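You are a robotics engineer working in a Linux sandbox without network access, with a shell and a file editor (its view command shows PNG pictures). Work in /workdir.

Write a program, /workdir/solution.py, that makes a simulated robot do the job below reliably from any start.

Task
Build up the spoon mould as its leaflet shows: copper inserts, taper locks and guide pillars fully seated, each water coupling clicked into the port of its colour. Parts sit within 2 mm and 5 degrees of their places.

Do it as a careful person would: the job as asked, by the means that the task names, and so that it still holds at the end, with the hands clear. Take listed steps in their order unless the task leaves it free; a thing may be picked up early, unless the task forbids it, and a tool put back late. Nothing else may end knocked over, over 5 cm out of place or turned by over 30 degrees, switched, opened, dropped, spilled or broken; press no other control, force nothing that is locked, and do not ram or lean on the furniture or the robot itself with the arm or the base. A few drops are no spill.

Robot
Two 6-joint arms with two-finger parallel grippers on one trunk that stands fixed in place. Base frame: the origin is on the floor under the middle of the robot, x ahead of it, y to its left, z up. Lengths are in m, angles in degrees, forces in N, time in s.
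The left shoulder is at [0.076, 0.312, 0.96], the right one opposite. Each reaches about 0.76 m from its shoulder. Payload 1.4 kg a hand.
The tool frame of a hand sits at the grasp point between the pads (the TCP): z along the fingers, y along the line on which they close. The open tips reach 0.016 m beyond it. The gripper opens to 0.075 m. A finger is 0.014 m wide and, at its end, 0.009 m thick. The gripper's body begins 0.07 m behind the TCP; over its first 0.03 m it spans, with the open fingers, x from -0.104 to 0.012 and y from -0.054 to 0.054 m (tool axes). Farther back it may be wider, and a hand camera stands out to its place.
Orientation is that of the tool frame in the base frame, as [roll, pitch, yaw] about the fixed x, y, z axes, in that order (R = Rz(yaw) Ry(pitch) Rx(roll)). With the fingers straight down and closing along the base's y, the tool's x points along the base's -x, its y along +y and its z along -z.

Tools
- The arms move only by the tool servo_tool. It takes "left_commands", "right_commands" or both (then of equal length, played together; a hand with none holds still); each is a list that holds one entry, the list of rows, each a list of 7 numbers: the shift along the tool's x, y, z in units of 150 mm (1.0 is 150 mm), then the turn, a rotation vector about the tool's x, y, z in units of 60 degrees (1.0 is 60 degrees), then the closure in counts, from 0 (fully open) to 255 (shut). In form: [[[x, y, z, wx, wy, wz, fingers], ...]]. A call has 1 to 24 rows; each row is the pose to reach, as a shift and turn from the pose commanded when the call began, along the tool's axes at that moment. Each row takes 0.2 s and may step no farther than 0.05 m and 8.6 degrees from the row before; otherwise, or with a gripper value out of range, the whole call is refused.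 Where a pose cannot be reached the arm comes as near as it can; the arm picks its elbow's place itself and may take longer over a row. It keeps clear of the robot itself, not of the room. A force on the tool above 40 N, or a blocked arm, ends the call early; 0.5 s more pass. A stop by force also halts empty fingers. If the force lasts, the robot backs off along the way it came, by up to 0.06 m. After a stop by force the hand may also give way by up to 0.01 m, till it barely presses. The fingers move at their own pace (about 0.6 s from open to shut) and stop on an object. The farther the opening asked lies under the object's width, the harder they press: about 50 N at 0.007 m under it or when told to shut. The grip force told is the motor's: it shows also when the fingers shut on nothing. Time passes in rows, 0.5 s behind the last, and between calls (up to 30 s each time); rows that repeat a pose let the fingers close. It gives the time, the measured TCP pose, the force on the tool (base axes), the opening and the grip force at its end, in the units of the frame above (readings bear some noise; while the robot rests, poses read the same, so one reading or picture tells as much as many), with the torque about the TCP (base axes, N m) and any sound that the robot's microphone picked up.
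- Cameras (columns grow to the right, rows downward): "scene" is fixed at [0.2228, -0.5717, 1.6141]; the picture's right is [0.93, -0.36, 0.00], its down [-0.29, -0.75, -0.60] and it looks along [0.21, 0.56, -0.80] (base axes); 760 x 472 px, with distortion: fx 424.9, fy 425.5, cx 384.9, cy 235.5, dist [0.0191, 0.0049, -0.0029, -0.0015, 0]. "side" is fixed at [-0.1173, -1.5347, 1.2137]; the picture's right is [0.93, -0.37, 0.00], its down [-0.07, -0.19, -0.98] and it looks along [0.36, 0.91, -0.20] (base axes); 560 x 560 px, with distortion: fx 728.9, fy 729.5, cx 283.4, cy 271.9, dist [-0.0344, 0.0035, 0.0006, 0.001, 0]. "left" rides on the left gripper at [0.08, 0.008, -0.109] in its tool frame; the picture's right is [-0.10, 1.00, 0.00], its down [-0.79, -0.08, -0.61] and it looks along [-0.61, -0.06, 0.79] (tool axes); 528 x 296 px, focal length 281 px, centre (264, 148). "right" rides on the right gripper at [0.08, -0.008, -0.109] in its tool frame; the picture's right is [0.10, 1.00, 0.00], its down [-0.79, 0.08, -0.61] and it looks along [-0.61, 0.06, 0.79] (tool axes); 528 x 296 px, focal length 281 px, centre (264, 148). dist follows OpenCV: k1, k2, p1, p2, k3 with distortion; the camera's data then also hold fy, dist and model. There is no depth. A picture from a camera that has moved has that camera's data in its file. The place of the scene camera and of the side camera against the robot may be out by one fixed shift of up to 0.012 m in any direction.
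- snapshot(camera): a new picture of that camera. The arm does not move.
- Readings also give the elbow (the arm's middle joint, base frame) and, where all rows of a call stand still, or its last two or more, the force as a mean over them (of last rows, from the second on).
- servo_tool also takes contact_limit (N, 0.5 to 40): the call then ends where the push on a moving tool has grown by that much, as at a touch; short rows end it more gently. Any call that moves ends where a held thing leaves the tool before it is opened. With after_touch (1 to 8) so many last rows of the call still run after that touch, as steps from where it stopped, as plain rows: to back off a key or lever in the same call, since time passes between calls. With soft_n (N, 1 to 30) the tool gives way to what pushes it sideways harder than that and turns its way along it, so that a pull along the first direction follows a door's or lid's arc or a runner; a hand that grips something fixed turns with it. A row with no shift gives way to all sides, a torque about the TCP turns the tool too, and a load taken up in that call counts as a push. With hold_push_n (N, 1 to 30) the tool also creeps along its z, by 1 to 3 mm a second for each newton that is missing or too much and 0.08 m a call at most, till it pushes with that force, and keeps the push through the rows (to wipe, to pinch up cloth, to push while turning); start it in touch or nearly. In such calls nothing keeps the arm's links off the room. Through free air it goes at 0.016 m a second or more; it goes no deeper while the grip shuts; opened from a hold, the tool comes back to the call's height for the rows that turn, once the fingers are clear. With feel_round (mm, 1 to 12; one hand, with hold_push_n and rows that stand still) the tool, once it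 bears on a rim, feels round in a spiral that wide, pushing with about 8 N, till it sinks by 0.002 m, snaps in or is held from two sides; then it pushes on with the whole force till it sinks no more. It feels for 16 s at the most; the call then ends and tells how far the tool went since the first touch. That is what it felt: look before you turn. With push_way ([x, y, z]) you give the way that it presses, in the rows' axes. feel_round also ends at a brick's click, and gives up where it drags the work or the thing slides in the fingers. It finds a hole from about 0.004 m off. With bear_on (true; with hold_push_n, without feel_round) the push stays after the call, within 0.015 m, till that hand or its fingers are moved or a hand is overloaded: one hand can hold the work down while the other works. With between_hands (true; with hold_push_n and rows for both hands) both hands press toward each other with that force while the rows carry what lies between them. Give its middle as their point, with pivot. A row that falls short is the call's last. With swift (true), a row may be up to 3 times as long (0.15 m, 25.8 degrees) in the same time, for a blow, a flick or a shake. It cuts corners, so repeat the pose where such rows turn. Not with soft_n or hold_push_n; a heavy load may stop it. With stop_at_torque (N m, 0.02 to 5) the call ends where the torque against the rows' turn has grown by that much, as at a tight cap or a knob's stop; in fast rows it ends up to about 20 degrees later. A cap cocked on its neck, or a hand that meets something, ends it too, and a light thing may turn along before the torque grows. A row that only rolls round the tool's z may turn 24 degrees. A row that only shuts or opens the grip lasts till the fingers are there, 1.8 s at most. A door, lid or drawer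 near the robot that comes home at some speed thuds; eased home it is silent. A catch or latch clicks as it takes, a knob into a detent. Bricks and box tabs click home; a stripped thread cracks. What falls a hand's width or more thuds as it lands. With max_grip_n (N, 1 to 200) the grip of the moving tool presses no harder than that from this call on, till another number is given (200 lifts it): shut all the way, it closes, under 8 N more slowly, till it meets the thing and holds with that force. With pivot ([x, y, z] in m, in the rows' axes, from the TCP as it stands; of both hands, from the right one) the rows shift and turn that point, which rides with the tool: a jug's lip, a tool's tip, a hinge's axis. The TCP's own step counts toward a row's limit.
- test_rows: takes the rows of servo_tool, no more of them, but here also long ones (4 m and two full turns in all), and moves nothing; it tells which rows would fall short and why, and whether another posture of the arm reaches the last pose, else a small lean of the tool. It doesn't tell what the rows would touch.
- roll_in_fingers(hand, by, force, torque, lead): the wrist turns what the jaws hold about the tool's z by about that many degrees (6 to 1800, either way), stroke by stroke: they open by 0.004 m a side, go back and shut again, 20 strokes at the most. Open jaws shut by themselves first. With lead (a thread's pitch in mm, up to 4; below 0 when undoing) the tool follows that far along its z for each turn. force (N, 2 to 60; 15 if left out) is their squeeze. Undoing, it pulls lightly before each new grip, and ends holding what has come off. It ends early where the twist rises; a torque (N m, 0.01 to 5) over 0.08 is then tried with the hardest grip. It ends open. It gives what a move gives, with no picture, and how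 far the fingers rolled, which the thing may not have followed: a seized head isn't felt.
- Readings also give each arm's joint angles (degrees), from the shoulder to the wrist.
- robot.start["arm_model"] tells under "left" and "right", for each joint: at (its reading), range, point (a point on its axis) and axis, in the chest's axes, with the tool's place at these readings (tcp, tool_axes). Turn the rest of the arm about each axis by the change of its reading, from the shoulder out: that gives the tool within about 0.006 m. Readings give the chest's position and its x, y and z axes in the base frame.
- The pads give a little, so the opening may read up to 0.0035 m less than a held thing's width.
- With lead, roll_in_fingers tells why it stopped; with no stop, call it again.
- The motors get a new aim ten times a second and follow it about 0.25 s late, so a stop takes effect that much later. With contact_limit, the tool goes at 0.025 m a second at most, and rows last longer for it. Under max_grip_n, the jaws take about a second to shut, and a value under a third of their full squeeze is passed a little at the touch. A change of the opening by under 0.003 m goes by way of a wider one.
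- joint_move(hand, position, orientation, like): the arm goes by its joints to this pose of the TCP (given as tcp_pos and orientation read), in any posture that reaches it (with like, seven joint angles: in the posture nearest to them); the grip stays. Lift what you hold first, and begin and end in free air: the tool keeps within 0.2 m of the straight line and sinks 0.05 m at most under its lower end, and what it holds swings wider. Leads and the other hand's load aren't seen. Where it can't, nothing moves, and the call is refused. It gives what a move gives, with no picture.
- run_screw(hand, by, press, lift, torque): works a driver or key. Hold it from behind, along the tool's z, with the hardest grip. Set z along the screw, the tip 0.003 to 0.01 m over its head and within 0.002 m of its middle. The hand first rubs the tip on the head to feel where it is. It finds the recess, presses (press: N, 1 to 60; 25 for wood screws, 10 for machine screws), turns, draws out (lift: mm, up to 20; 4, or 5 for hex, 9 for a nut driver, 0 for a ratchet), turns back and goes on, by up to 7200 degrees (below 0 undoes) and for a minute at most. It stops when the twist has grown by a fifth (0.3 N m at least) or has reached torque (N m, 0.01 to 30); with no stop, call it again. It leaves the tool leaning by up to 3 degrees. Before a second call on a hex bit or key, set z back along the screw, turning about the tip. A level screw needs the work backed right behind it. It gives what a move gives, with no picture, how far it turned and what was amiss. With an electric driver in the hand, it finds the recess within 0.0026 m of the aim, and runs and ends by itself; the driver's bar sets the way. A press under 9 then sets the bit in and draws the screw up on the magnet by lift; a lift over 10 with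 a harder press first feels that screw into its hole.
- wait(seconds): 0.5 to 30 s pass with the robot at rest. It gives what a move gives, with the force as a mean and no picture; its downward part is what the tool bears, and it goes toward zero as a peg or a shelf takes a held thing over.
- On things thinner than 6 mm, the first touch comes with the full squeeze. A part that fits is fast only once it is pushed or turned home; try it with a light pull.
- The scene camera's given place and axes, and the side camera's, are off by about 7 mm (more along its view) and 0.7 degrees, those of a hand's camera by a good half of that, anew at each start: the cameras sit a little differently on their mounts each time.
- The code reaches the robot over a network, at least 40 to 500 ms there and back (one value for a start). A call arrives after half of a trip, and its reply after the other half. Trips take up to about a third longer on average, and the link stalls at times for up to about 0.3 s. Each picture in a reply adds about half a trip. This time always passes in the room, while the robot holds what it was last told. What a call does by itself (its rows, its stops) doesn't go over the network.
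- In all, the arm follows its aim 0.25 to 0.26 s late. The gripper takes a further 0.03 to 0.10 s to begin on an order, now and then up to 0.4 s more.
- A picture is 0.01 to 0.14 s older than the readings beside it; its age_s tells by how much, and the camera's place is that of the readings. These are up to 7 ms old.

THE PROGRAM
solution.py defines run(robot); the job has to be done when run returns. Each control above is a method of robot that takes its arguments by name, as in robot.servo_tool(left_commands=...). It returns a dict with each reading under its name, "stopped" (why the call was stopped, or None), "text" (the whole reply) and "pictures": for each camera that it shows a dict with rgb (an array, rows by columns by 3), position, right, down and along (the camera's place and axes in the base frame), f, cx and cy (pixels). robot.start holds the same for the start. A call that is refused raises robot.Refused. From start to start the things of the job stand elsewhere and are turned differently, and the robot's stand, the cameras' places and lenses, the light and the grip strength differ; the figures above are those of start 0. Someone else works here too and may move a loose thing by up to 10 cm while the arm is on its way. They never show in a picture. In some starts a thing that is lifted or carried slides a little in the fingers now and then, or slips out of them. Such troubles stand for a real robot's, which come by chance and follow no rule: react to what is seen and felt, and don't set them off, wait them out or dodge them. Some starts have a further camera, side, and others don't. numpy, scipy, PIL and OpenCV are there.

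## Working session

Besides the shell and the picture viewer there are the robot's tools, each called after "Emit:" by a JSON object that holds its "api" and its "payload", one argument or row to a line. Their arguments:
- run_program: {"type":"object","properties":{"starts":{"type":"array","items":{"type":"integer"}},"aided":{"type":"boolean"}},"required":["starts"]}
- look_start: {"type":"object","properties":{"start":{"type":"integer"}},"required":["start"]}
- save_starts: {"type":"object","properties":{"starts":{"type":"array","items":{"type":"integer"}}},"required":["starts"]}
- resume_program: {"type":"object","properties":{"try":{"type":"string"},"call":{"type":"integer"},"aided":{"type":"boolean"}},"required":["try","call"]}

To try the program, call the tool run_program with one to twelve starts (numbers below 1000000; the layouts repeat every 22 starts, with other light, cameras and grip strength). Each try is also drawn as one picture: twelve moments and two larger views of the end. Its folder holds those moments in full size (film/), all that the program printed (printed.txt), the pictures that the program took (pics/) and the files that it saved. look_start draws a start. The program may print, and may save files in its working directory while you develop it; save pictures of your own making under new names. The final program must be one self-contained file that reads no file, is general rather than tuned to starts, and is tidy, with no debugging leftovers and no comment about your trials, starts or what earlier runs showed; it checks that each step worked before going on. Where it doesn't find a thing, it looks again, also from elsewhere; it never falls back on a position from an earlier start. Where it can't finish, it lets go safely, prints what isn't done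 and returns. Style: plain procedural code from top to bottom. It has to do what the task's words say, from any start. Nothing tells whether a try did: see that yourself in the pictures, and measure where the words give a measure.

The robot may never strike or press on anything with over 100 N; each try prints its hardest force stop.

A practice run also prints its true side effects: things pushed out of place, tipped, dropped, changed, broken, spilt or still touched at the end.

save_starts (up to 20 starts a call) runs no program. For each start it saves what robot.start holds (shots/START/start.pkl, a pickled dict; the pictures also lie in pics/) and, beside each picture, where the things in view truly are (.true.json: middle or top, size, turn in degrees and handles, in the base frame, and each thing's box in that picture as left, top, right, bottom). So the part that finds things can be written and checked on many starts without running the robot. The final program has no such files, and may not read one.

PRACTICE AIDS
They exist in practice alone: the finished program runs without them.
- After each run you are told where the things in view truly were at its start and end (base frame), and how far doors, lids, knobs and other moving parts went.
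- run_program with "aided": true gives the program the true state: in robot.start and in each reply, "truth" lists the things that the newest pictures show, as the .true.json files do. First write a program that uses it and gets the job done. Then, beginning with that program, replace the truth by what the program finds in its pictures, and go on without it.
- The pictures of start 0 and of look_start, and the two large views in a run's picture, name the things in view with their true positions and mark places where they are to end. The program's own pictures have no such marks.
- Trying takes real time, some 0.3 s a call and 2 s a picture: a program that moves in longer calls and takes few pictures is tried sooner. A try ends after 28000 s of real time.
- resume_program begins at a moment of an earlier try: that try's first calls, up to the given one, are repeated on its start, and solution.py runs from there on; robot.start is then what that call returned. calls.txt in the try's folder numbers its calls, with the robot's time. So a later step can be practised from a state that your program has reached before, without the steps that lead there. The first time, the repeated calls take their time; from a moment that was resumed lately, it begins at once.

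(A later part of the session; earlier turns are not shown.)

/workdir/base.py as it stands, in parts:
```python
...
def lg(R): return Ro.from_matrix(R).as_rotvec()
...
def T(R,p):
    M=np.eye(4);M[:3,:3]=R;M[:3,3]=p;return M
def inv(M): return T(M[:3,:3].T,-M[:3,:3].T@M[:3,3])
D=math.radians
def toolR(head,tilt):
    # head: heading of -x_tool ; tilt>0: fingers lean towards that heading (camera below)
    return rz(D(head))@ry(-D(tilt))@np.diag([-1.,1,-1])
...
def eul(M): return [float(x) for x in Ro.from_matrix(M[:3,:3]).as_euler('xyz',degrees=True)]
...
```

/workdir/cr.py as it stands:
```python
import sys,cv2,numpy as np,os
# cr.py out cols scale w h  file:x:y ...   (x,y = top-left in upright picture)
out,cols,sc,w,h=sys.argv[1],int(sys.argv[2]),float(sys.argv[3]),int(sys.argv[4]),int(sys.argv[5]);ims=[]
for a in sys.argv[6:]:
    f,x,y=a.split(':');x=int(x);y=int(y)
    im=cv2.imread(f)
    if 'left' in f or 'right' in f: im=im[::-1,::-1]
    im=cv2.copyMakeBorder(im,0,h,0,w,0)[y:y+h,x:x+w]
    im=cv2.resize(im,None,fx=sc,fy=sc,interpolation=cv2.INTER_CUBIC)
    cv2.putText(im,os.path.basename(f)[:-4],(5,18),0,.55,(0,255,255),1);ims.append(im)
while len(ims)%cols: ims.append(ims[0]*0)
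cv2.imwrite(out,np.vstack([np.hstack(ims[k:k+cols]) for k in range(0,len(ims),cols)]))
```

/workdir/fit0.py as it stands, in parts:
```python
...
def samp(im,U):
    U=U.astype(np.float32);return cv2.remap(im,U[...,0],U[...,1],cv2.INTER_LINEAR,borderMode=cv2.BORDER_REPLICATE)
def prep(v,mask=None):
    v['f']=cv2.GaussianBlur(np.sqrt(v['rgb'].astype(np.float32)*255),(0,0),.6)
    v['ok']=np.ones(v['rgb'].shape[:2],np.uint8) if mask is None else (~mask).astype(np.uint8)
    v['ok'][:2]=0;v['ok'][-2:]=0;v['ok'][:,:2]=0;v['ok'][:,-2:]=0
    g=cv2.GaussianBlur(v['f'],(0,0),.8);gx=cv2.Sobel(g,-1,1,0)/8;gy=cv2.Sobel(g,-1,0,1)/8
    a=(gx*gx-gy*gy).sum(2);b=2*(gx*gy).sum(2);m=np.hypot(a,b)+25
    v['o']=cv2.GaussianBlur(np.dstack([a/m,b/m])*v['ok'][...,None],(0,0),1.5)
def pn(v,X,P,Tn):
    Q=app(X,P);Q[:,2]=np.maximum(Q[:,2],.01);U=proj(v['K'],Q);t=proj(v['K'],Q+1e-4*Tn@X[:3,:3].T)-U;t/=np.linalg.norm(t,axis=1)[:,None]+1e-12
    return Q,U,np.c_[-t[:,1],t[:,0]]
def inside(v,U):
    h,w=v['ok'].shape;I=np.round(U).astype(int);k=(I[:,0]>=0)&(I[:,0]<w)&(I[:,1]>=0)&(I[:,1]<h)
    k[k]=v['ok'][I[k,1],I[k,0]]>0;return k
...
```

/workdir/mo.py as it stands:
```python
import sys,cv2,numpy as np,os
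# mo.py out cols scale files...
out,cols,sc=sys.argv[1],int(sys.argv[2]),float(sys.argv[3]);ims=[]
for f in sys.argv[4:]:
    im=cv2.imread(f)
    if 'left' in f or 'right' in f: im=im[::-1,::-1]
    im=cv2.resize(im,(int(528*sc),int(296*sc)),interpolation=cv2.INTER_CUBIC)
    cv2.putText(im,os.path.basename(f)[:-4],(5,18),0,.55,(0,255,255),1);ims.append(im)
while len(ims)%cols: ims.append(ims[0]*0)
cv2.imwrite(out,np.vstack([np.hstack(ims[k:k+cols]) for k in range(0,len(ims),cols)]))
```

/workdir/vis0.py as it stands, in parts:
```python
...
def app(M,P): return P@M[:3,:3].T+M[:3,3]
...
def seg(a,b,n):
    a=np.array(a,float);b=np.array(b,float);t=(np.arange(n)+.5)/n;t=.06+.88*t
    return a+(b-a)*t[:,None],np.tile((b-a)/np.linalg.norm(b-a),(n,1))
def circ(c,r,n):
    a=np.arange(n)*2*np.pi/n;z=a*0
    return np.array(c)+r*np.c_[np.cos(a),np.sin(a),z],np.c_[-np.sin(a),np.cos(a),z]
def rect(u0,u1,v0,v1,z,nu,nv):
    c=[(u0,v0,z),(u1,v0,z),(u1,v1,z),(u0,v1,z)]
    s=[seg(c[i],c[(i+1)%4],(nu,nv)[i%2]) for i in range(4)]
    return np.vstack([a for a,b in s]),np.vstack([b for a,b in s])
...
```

View /workdir/v/a.png

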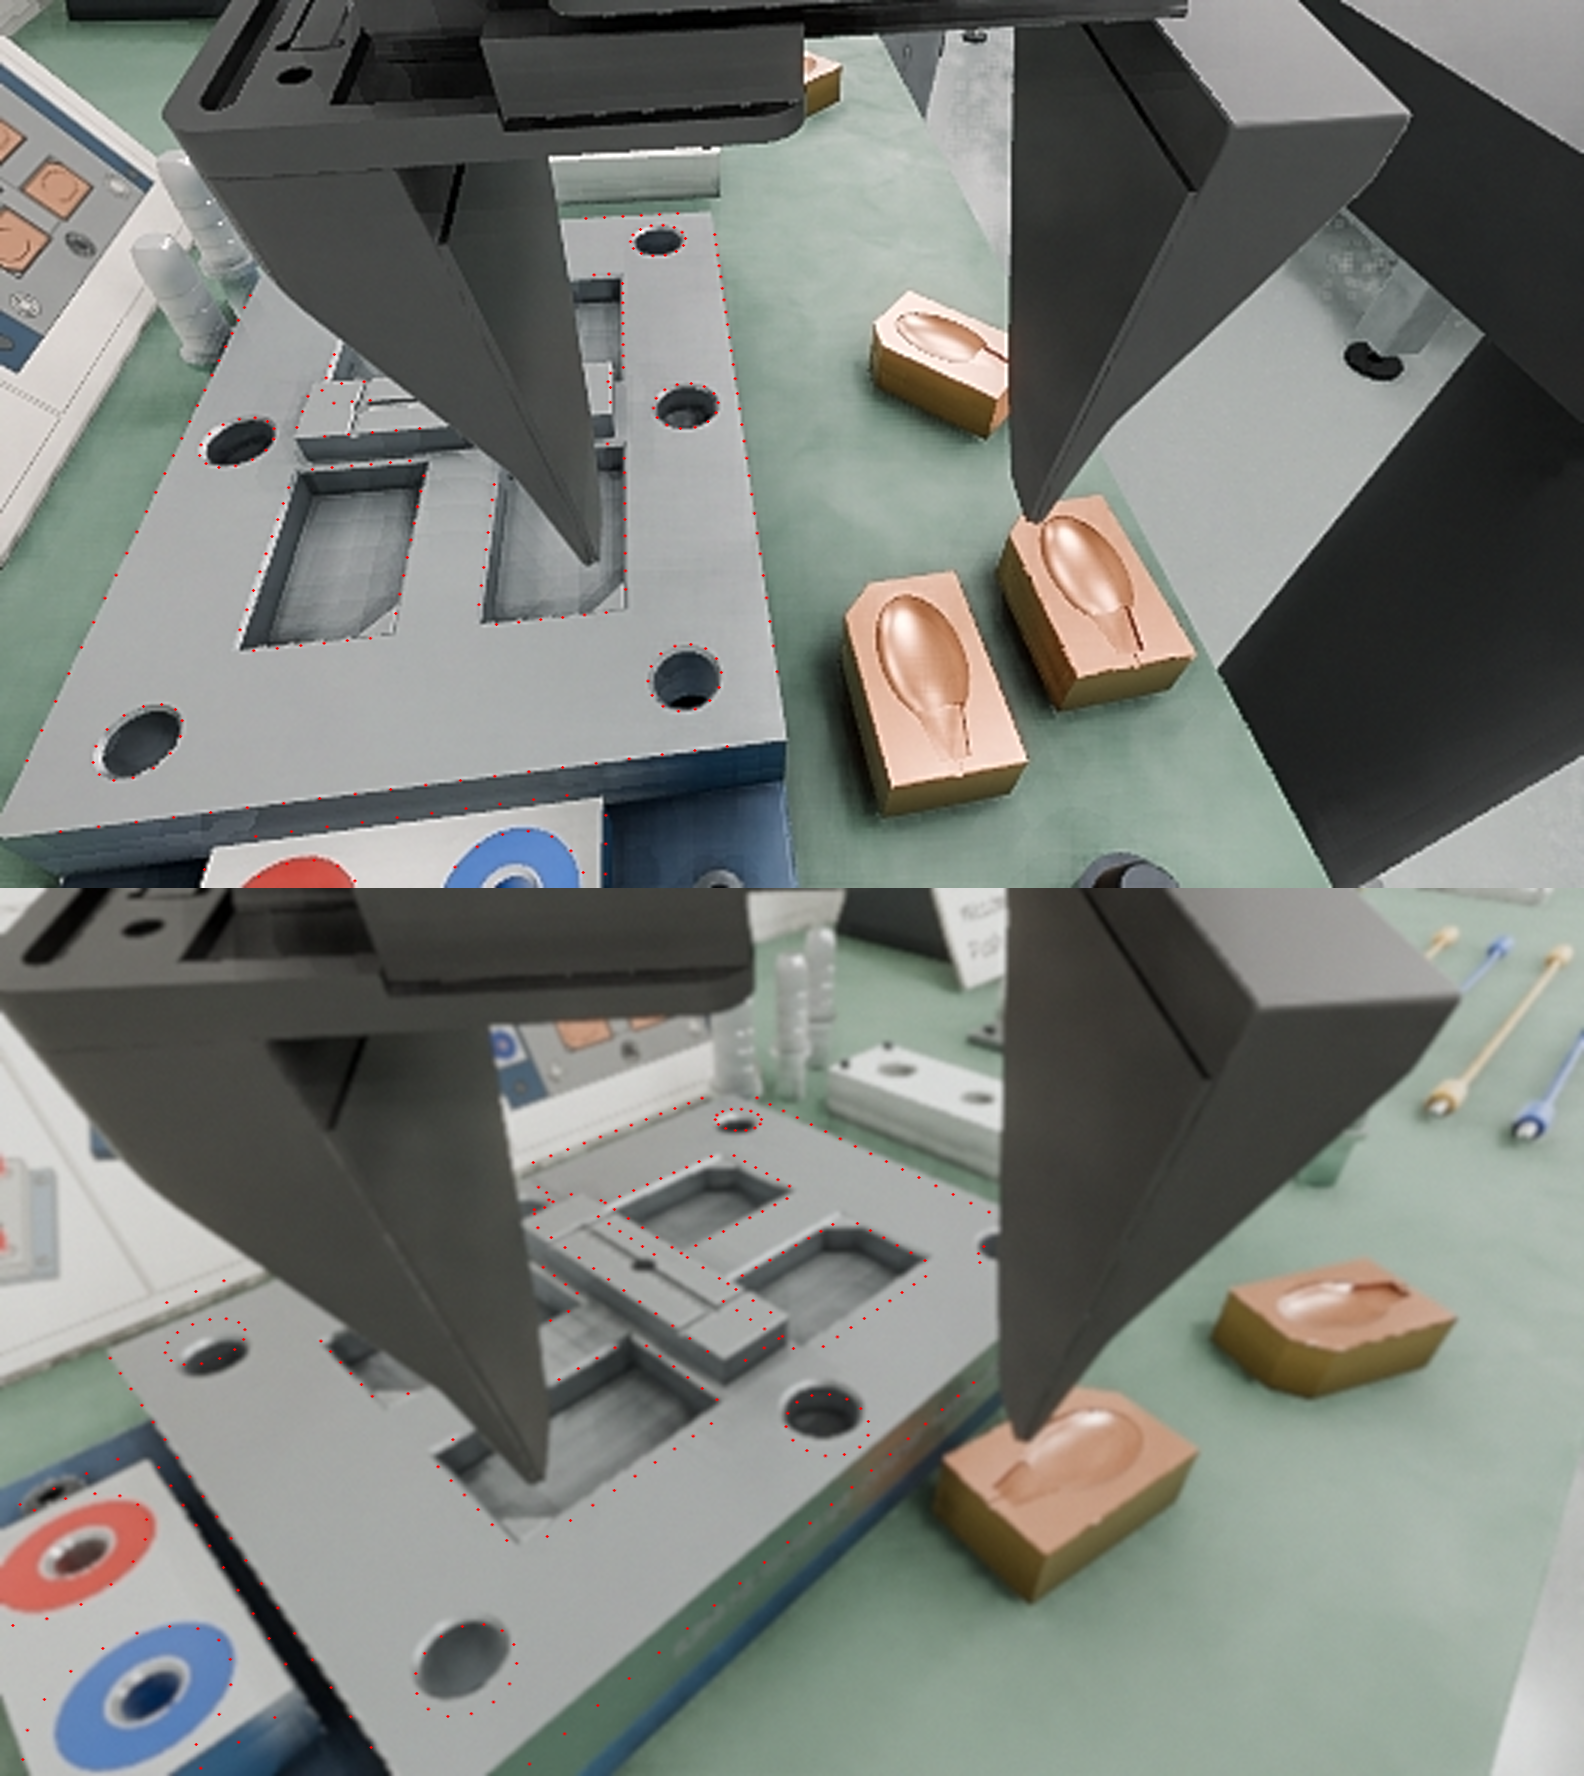

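```bash
cd /workdir; cat > ba1.py <<'E'
from fit0 import *
import glob,scipy.sparse as sp,scipy.sparse.linalg as spl
PAR=dict(pu=90,pv=121,hu=66,hv=101,hr=8.5,hR=10.5,lu=72,lr=10,ku0=11.5,ku1=50.5,kv0=15.5,kv1=78.5,ru=48,rv=12,rz=11,ou=24,ov=149,oz=-7,oR=17,mu=45,mv0=126,mv1=170,ck=1.2,ch=1.5,pz=-28,bv0=-146,bv1=176,bu=90,top=780,iu=31,iv=19)
def model(p,cam):
    L=[]
    def rim(name,P,t,c):
        n=np.c_[-t[:,1],t[:,0],t[:,0]*0];see=((cam-P)*(n+[0,0,1])).sum(1)>0
        L.append((name,np.where(see[:,None],P-[0,0,c],P-c*n),t,1))
    L.append(('plate',*rect(-p['pu'],p['pu'],-p['pv'],p['pv'],0,20,28),0))
    for su in(-1,1):
        for sv in(-1,1):
            rim('bore',*circ((su*p['hu'],sv*p['hv'],0),p['hR'] if su<0 and sv<0 else p['hr'],14),p['ch'])
            u=sorted((su*p['ku0'],su*p['ku1']));v=sorted((sv*p['kv0'],sv*p['kv1']))
            rim('pocket',*rect(*u,*v,0,6,9),p['ck'])
        rim('lock',*circ((su*p['lu'],0,0),p['lr'],14),p['ch'])
        L.append(('ring',*circ((su*p['ou'],p['ov'],p['oz']),p['oR'],18),1))
    L.append(('runner',*rect(-p['ru'],p['ru'],-p['rv'],p['rv'],p['rz'],12,3),0))
    L.append(('mani',*rect(-p['mu'],p['mu'],p['mv0'],p['mv1'],p['oz'],10,6),-1))
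    L.append(('base',*seg((-p['pu'],-120,p['pz']),(-p['pu'],120,p['pz']),20),0))
    L.append(('base',*seg((-85,p['bv0'],p['pz']),(85,p['bv0'],p['pz']),14),0))
    L.append(('base',*seg((-85,p['bv1'],p['pz']),(-55,p['bv1'],p['pz']),5),0))
    P=np.vstack([a[1] for a in L]);d=cam-P;ok=np.ones(len(P),bool)
    for lo,hi in(((-p['ru'],-p['rv'],0),(p['ru'],p['rv'],p['rz'])),((-p['pu'],-p['pv'],-40),(p['pu'],p['pv'],-3)),((-p['mu'],p['mv0'],-40),(p['mu'],p['mv1'],p['oz']))):
        a=(np.array(lo)+.3-P)/d;b=(np.array(hi)-.3-P)/d;ok&=~(np.maximum(np.minimum(a,b).max(1),0)<np.maximum(a,b).min(1))
    return P/1000,np.vstack([a[2] for a in L]),np.concatenate([[a[3]]*len(a[1]) for a in L]),ok,np.concatenate([[a[0]]*len(a[1]) for a in L])
def match2(v,X,P,Tn,pol,r):
    Q,U,N=pn(v,X,P,Tn);s=np.arange(-r-1,r+1.01,.5);t=np.c_[N[:,1],-N[:,0]]
    G=U[:,None]+N[:,None]*s[None,:,None];pr=sum(samp(v['f'],G+t[:,None]*a) for a in(-1,0,1))/3
    dg=pr[:,2:]-pr[:,:-2];g=np.linalg.norm(dg,axis=2);s=s[1:-1]
    pk=(g[:,1:-1]>=g[:,2:])&(g[:,1:-1]>g[:,:-2])&(dg.sum(2)[:,1:-1]*pol[:,None]>=0);sc=pk*np.sqrt(g[:,1:-1])*np.exp(-.5*(s[1:-1]/r)**2)
    i=sc.argmax(1)+1;a=np.arange(len(P));y0,y1,y2=g[a,i-1],g[a,i],g[a,i+1]
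    d=s[i]+.25*np.clip((y0-y2)/np.minimum(y0-2*y1+y2,-1e-6),-1,1)
    vis=inside(v,U);w=vis*(sc.max(1)>0)*np.clip((y1-2)/8,0,1)
    return Q,U,N,d,w,vis
def refine2(v,X,p,rs):
    f=v['K'][0,0]
    for r in rs:
        P,Tn,pol,ok,_=model(p,inv(X)[:3,3]*1000);Q,U,N,d,w,vis=match2(v,X,P[ok],Tn[ok],pol[ok],r)
        A=np.c_[N*f/Q[:,2:],-(N*Q[:,:2]).sum(1)*f/Q[:,2]**2];J=np.c_[np.cross(Q,A),A];x=np.zeros(6)
        for _ in range(5):
            ww=w/(1+((d-J@x)/(r/2.5))**2)**2
            x=np.linalg.solve(J.T@(J*ww[:,None])+np.diag([1e2]*3+[3e3]*3),J.T@(ww*d))
        X=T(rv(x[:3]),x[3:])@X
    return X,(w*(np.abs(d)<1)).sum()/max(vis.sum(),1)
def truth(n):
    th={}
    for f in glob.glob(f'shots/{n}/pics/*.true.json'):
        for t in json.load(open(f))['things']: th[tuple(t['centre'])]=t
    return list(th.values())
if __name__=='__main__':
    data=pickle.load(open('data1.pkl','rb'));Ms=pickle.load(open('moulds.pkl','rb'))
    data=[v for i,v in enumerate(data) if i%28<17]
    for v in data: prep(v,v['ok']==0)
    p=dict(PAR);keys=list(p);mp={n:np.r_[Ms[n][:2,3],0] for n in(1,10)}
    def allpts(p,v,m,cam):
        P,Tn,pol,ok,nm=model(p,cam);Mi=inv(T(rz(m[2]),[m[0],m[1],p['top']/1000]))
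        for t in tr[v['n']]:
            a,b=rect(-p['iu'],p['iu'],-p['iv'],p['iv'],12,4,3);k=~((a[:,0]>18)&(a[:,1]>6));M=Mi@T(rz(D(t['yaw'])),t['centre'])
            P=np.r_[P,app(M,a/1000)];Tn=np.r_[Tn,b@M[:3,:3].T];pol=np.r_[pol,0*a[:,0]];ok=np.r_[ok,k];nm=np.r_[nm,['ins']*len(a)]
        return P,Tn,pol,ok,nm
    tr={n:[t for t in truth(n) if 'insert' in t['name']] for n in(1,10)}
    for it in range(9):
        if it in(0,3):
          for n in(1,10):
            for h in('left','right'):
                vs=[v for v in data if v['n']==n and v['h']==h]
                for v in vs: v['X'],v['q']=refine2(v,v['X'],p,(6,4,3,2))
                for v in vs:
                    c=[refine2(v,inv(v['C']@inv(u['C'])@Ms[n]@inv(u['X']))@Ms[n],p,(10,8,6,4,3,2,2)) for u in sorted(vs,key=lambda u:-u['q'])[:3]]
                    v['X'],v['q']=max(c+[(v['X'],v['q'])],key=lambda a:a[1])
        rows=[];rhs=[];st={}
        for i,v in enumerate(data):
            X=v['X'];cam=inv(X)[:3,3]*1000;m=mp[v['n']];P,Tn,pol,ok,nm=allpts(p,v,m,cam);r=8 if it<2 else 4 if it<5 else 2.5
            Q,U,N,d,w,vis=match2(v,X,P,Tn,pol,r);f=281.4
            A=np.c_[N*f/Q[:,2:],-(N*Q[:,:2]).sum(1)*f/Q[:,2]**2];w=np.sqrt(w*ok)/(1+(d/(r/2.5))**2)
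            B=np.zeros((len(P),len(keys)+6+6*len(data)));AR=A@X[:3,:3]
            for j,k in enumerate(keys): B[:,j]=((allpts({**p,k:p[k]+.01},v,m,cam)[0]-P)*AR).sum(1)/.01
            for j in range(3): B[:,len(keys)+j+3*(v['n']==10)]=((allpts(p,v,m+np.eye(3)[j]*1e-5,cam)[0]-P)*AR).sum(1)/1e-5
            B[:,len(keys)+6+6*i:][:,:6]=np.c_[np.cross(Q,A),A];rows.append((B*w[:,None])[w>0]);rhs.append((d*w)[w>0])
            for a in set(nm): st.setdefault(a,[]).extend(d[(nm==a)&(w>0)])
        B=np.vstack(rows);b=np.concatenate(rhs);x=np.linalg.solve(B.T@B+np.eye(B.shape[1])*1e-1,B.T@b)
        for j,k in enumerate(keys): p[k]+=x[j]
        for j,n in enumerate((1,10)): mp[n]=mp[n]+x[len(keys)+3*j:][:3]
        for i,v in enumerate(data): y=x[len(keys)+6+6*i:][:6];v['X']=T(rv(y[:3]),y[3:])@v['X']
    print({k:round(float(a),2) for k,a in p.items()},mp);print({str(k):round(float(np.median(np.abs(a))),2) for k,a in st.items()})
    print(np.round([refine2(v,v['X'],p,(2,))[1] for v in data],2))
    pickle.dump((p,mp,[{k:v[k] for k in v if k not in 'fo'} for v in data]),open('data2.pkl','wb'))
E
time python3 ba1.py
```

```text
{'pu': 91.87, 'pv': 124.68, 'hu': 67.28, 'hv': 103.99, 'hr': 7.92, 'hR': 10.06, 'lu': 73.38, 'lr': 9.99, 'ku0': 12.09, 'ku1': 51.17, 'kv0': 16.21, 'kv1': 79.82, 'ru': 49.27, 'rv': 13.12, 'rz': 11.08, 'ou': 24.42, 'ov': 150.75, 'oz': -6.03, 'oR': 15.39, 'mu': 45.31, 'mv0': 130.13, 'mv1': 171.41, 'ck': 1.51, 'ch': 1.33, 'pz': -26.75, 'bv0': -148.92, 'bv1': 174.35, 'bu': 90.0, 'top': 780.81, 'iu': 31.25, 'iv': 16.14} {1: array([ 0.5362, -0.0039, -0.0129]), 10: array([0.5621, 0.0749, 0.0084])}
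{'ins': 0.93, 'mani': 0.17, 'plate': 0.1, 'ring': 0.14, 'base': 0.29, 'runner': 0.15, 'bore': 0.28, 'lock': 0.26, 'pocket': 0.19}
[0.98 0.87 0.92 0.93 0.95 0.97 0.97 0.98 0.97 0.96 0.89 0.93 0.91 0.96 0.87 0.97 0.96 0.94 0.92 0.84 0.95 0.89 0.93 0.91 0.94 0.89 0.92 0.92 0.95 0.92 0.87 0.88 0.95
 0.94 0.93 0.92 0.95 0.96 0.9  0.87 0.89 0.91 0.94 0.92 0.91 0.95 0.95 0.88 0.94 0.93 0.94 0.96 0.88 0.95 0.88 0.94 0.92 0.9  0.94 0.91 0.95 0.88 0.92 0.94 0.9  0.94
 0.93 0.94]
real	1m43.892s
user	1m34.097s
sys	0m11.392s
```

```bash
cd /workdir; cat > dev.py <<'E'
import sys,os,pickle,time
from base import *
cmd={};log=[];st={};G={'left':0,'right':0};R=[None]
def jm(h,M):
    r=R[0].joint_move(hand=h,position=[float(x) for x in M[:3,3]],orientation=eul(M));cmd[h]=M;st[h]=r;log.append(('jm',h,M,r));return r
def go(h,M,g=None,hold=1,step=.04,**k):
    if g is not None: G[h]=g
    C=cmd[h];d=inv(C)@M;w=lg(d[:3,:3]);n=max(2,int(np.ceil(max(np.linalg.norm(d[:3,3])/step,np.linalg.norm(w)/D(7)))))
    rows=[[*(d[:3,3]*i/n/0.15),*(w*i/n/D(60)),G[h]] for i in range(1,n+1)];rows+=rows[-1:]*hold
    r=R[0].servo_tool(**{h+'_commands':[[list(map(float,x)) for x in rows]]},**k);cmd[h]=M;st[h]=r;log.append(('go',h,M,r))
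    if r['stopped']: print(r['stopped'])
    return r
def snap(c):
    r=R[0].snapshot(camera=c);log.append(('snap',c,None,r));return r
park={'left':T(toolR(0,0),[.28,.42,1.0]),'right':T(toolR(0,0),[.28,-.42,1.0])}
def begin(robot):
    R[0]=robot
    for h in park: jm(h,park[h])
def end(): pickle.dump(log,open('log.pkl','wb'))
E
cat > solution.py <<'E'
import sys
sys.path.insert(0,'/workdir')
from dev import *
def run(robot):
    begin(robot)
    for h in('left','right'):
        for g in(0,64,128,192,255):
            r=go(h,cmd[h],g,hold=3);snap(h);print(h,g,r[h+'_gripper_width'])
        go(h,cmd[h],0,hold=2)
    def look(h,p,hd,t,back,z):
        Rr=toolR(hd,t);q=np.array([p[0]-back*math.cos(D(hd)),p[1]-back*math.sin(D(hd)),z])
        go(h,T(Rr,q+[0,0,.13]));go(h,T(Rr,q),step=.02,hold=2);snap(h);go(h,T(Rr,q+[0,0,.13]))
    look('left',(.424,.268),-25,38,.045,.785)
    look('left',(.476,.203),-10,38,.04,.795)
    look('left',(.476,.203),-30,20,.04,.80)
    go('left',park['left'])
    look('right',(.416,-.16),35,38,.05,.80)
    look('right',(.633,-.253),15,38,.05,.835)
    go('right',park['right'])
    go('right',T(toolR(80,35),[.36,-.12,1.0]))
    for hd,g in((0,0),(-90,0),(-45,0),(50,0),(0,255),(-90,255)):
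        go('left',T(toolR(hd,0),[.36,.16,.92]),g,hold=2);snap('right');snap('side')
    go('left',park['left'],0);go('right',park['right'])
    end()
E
```

```text
(no output)
```

Emit:
{"api": "run_program", "payload": {
  "starts": [0]
}}

```text
start 0: the program ran to its end; ended at 91 s after 67 calls; force stops 0; side effects: none; picture: runs/006_start0/film.png
truly, at the start (base frame, m): cavity insert middle [0.721, 0.311, 0.752], turned 8.0 degrees; cavity insert middle [0.422, 0.098, 0.752], turned 101.0 degrees; cavity insert middle [0.421, -0.011, 0.752], turned 151.0 degrees; cavity insert middle [0.51, -0.257, 0.752], turned 62.0 degrees; guide pillar middle [0.379, -0.101, 0.778], turned -5.0 degrees; guide pillar middle [0.416, -0.16, 0.778], turned -19.0 degrees; guide pillar middle [0.45, -0.098, 0.778], turned -113.0 degrees; thick guide pillar middle [0.633, -0.253, 0.778], turned 47.0 degrees; taper lock middle [0.506, 0.264, 0.757], turned 145.0 degrees; taper lock middle [0.424, 0.268, 0.757], turned 79.0 degrees; blue water coupling middle [0.476, 0.203, 0.763], turned -105.0 degrees; red water coupling middle [0.657, 0.236, 0.763], turned -169.0 degrees; blue hose plug middle [0.396, -0.388, 0.747], turned 180.0 degrees; yellow hose plug middle [0.436, -0.388, 0.747], turned 180.0 degrees; blue hose plug middle [0.476, -0.388, 0.747], turned 180.0 degrees; yellow hose plug middle [0.516, -0.388, 0.747], turned 180.0 degrees
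truly, at the end (base frame, m): cavity insert middle [0.721, 0.311, 0.752], turned 8.0 degrees; cavity insert middle [0.422, 0.098, 0.752], turned 101.0 degrees; cavity insert middle [0.421, -0.011, 0.752], turned 151.0 degrees; cavity insert middle [0.51, -0.257, 0.752], turned 62.0 degrees; guide pillar middle [0.379, -0.101, 0.778], turned -5.0 degrees; guide pillar middle [0.416, -0.16, 0.778], turned -19.0 degrees; guide pillar middle [0.45, -0.098, 0.778], turned -113.0 degrees; thick guide pillar middle [0.633, -0.253, 0.778], turned 47.0 degrees; taper lock middle [0.506, 0.264, 0.757], turned 145.0 degrees; taper lock middle [0.424, 0.268, 0.757], turned 79.0 degrees; blue water coupling middle [0.476, 0.203, 0.763], turned -105.0 degrees; red water coupling middle [0.657, 0.236, 0.763], turned -169.0 degrees; blue hose plug middle [0.396, -0.388, 0.747], turned 180.0 degrees; yellow hose plug middle [0.436, -0.388, 0.747], turned 180.0 degrees; blue hose plug middle [0.476, -0.388, 0.747], turned 180.0 degrees; yellow hose plug middle [0.516, -0.388, 0.747], turned 180.0 degrees
left 0 0.0748
left 64 0.0561
left 128 0.0369
left 192 0.0193
left 255 0.0
right 0 0.075
right 64 0.0562
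right 128 0.0373
right 192 0.0189
right 255 0.0
```

```bash
cd /workdir; P=runs/006_start0/pics; ls $P/*.png | xargs -n1 basename | tr '\n' ' '; L=($(ls $P/*left.png)); Rr=($(ls $P/*right.png)); S=($(ls $P/*side.png)); python3 cr.py v/a.png 3 3.2 160 200 ${L[6]}:180:40 ${L[7]}:180:40 ${L[8]}:180:40 ${Rr[6]}:180:40 ${Rr[7]}:180:40 ${Rr[6]}:300:40; python3 mo.py v/b.png 2 1.4 ${Rr[@]:8:6}
```

```text
000_left.png 000_right.png 000_scene.png 000_side.png 004_left.png 007_left.png 009_left.png 011_left.png 014_left.png 017_right.png 020_right.png 022_right.png 024_right.png 027_right.png 032_left.png 037_left.png 042_left.png 048_right.png 053_right.png 060_right.png 061_side.png 063_right.png 064_side.png 067_right.png 068_side.png 070_right.png 071_side.png 074_right.png 075_side.png 077_right.png 078_side.png 
```

View /workdir/v/a.png

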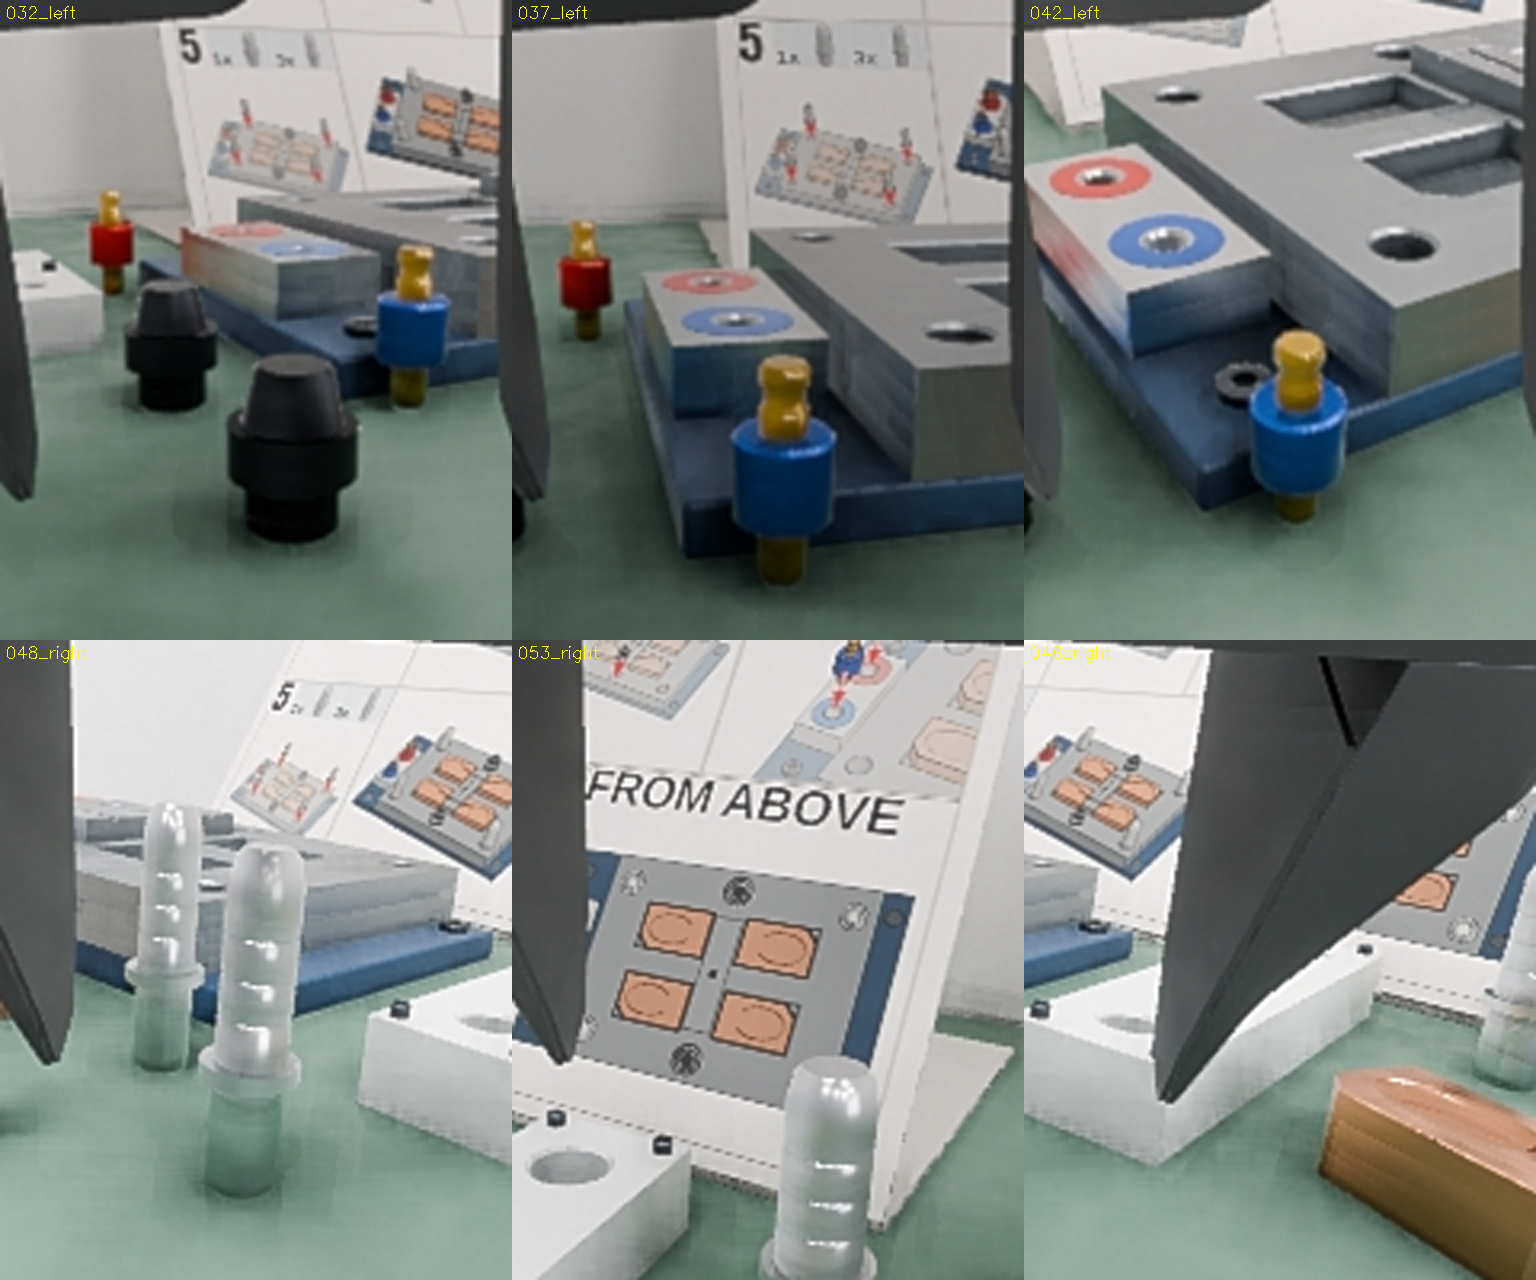

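View /workdir/v/b.png

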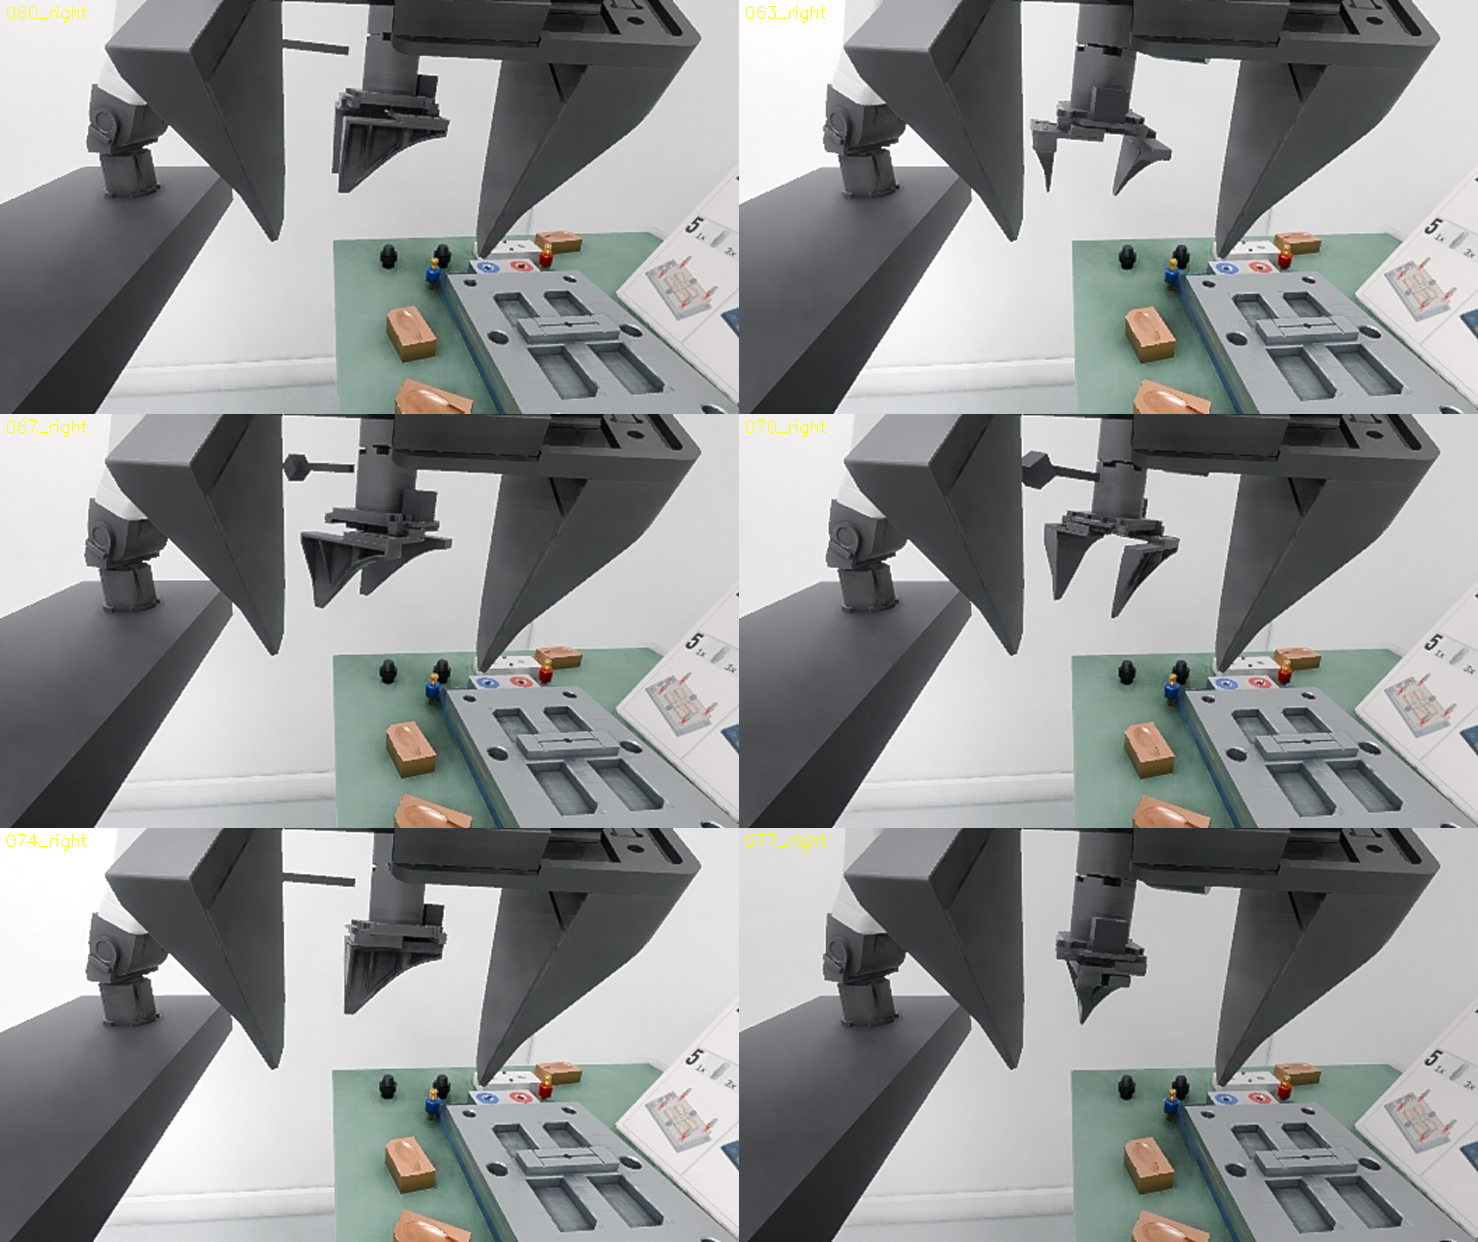

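```bash
cd /workdir; P=runs/006_start0/pics; python3 cr.py v/a.png 3 4.5 115 150 $P/060_right.png:215:0 $P/074_right.png:215:0 $P/063_right.png:200:0 ; python3 mo.py v/b.png 2 1.5 $P/004_left.png $P/009_left.png $P/014_left.png $P/027_right.png
```

```text
(no output)
```

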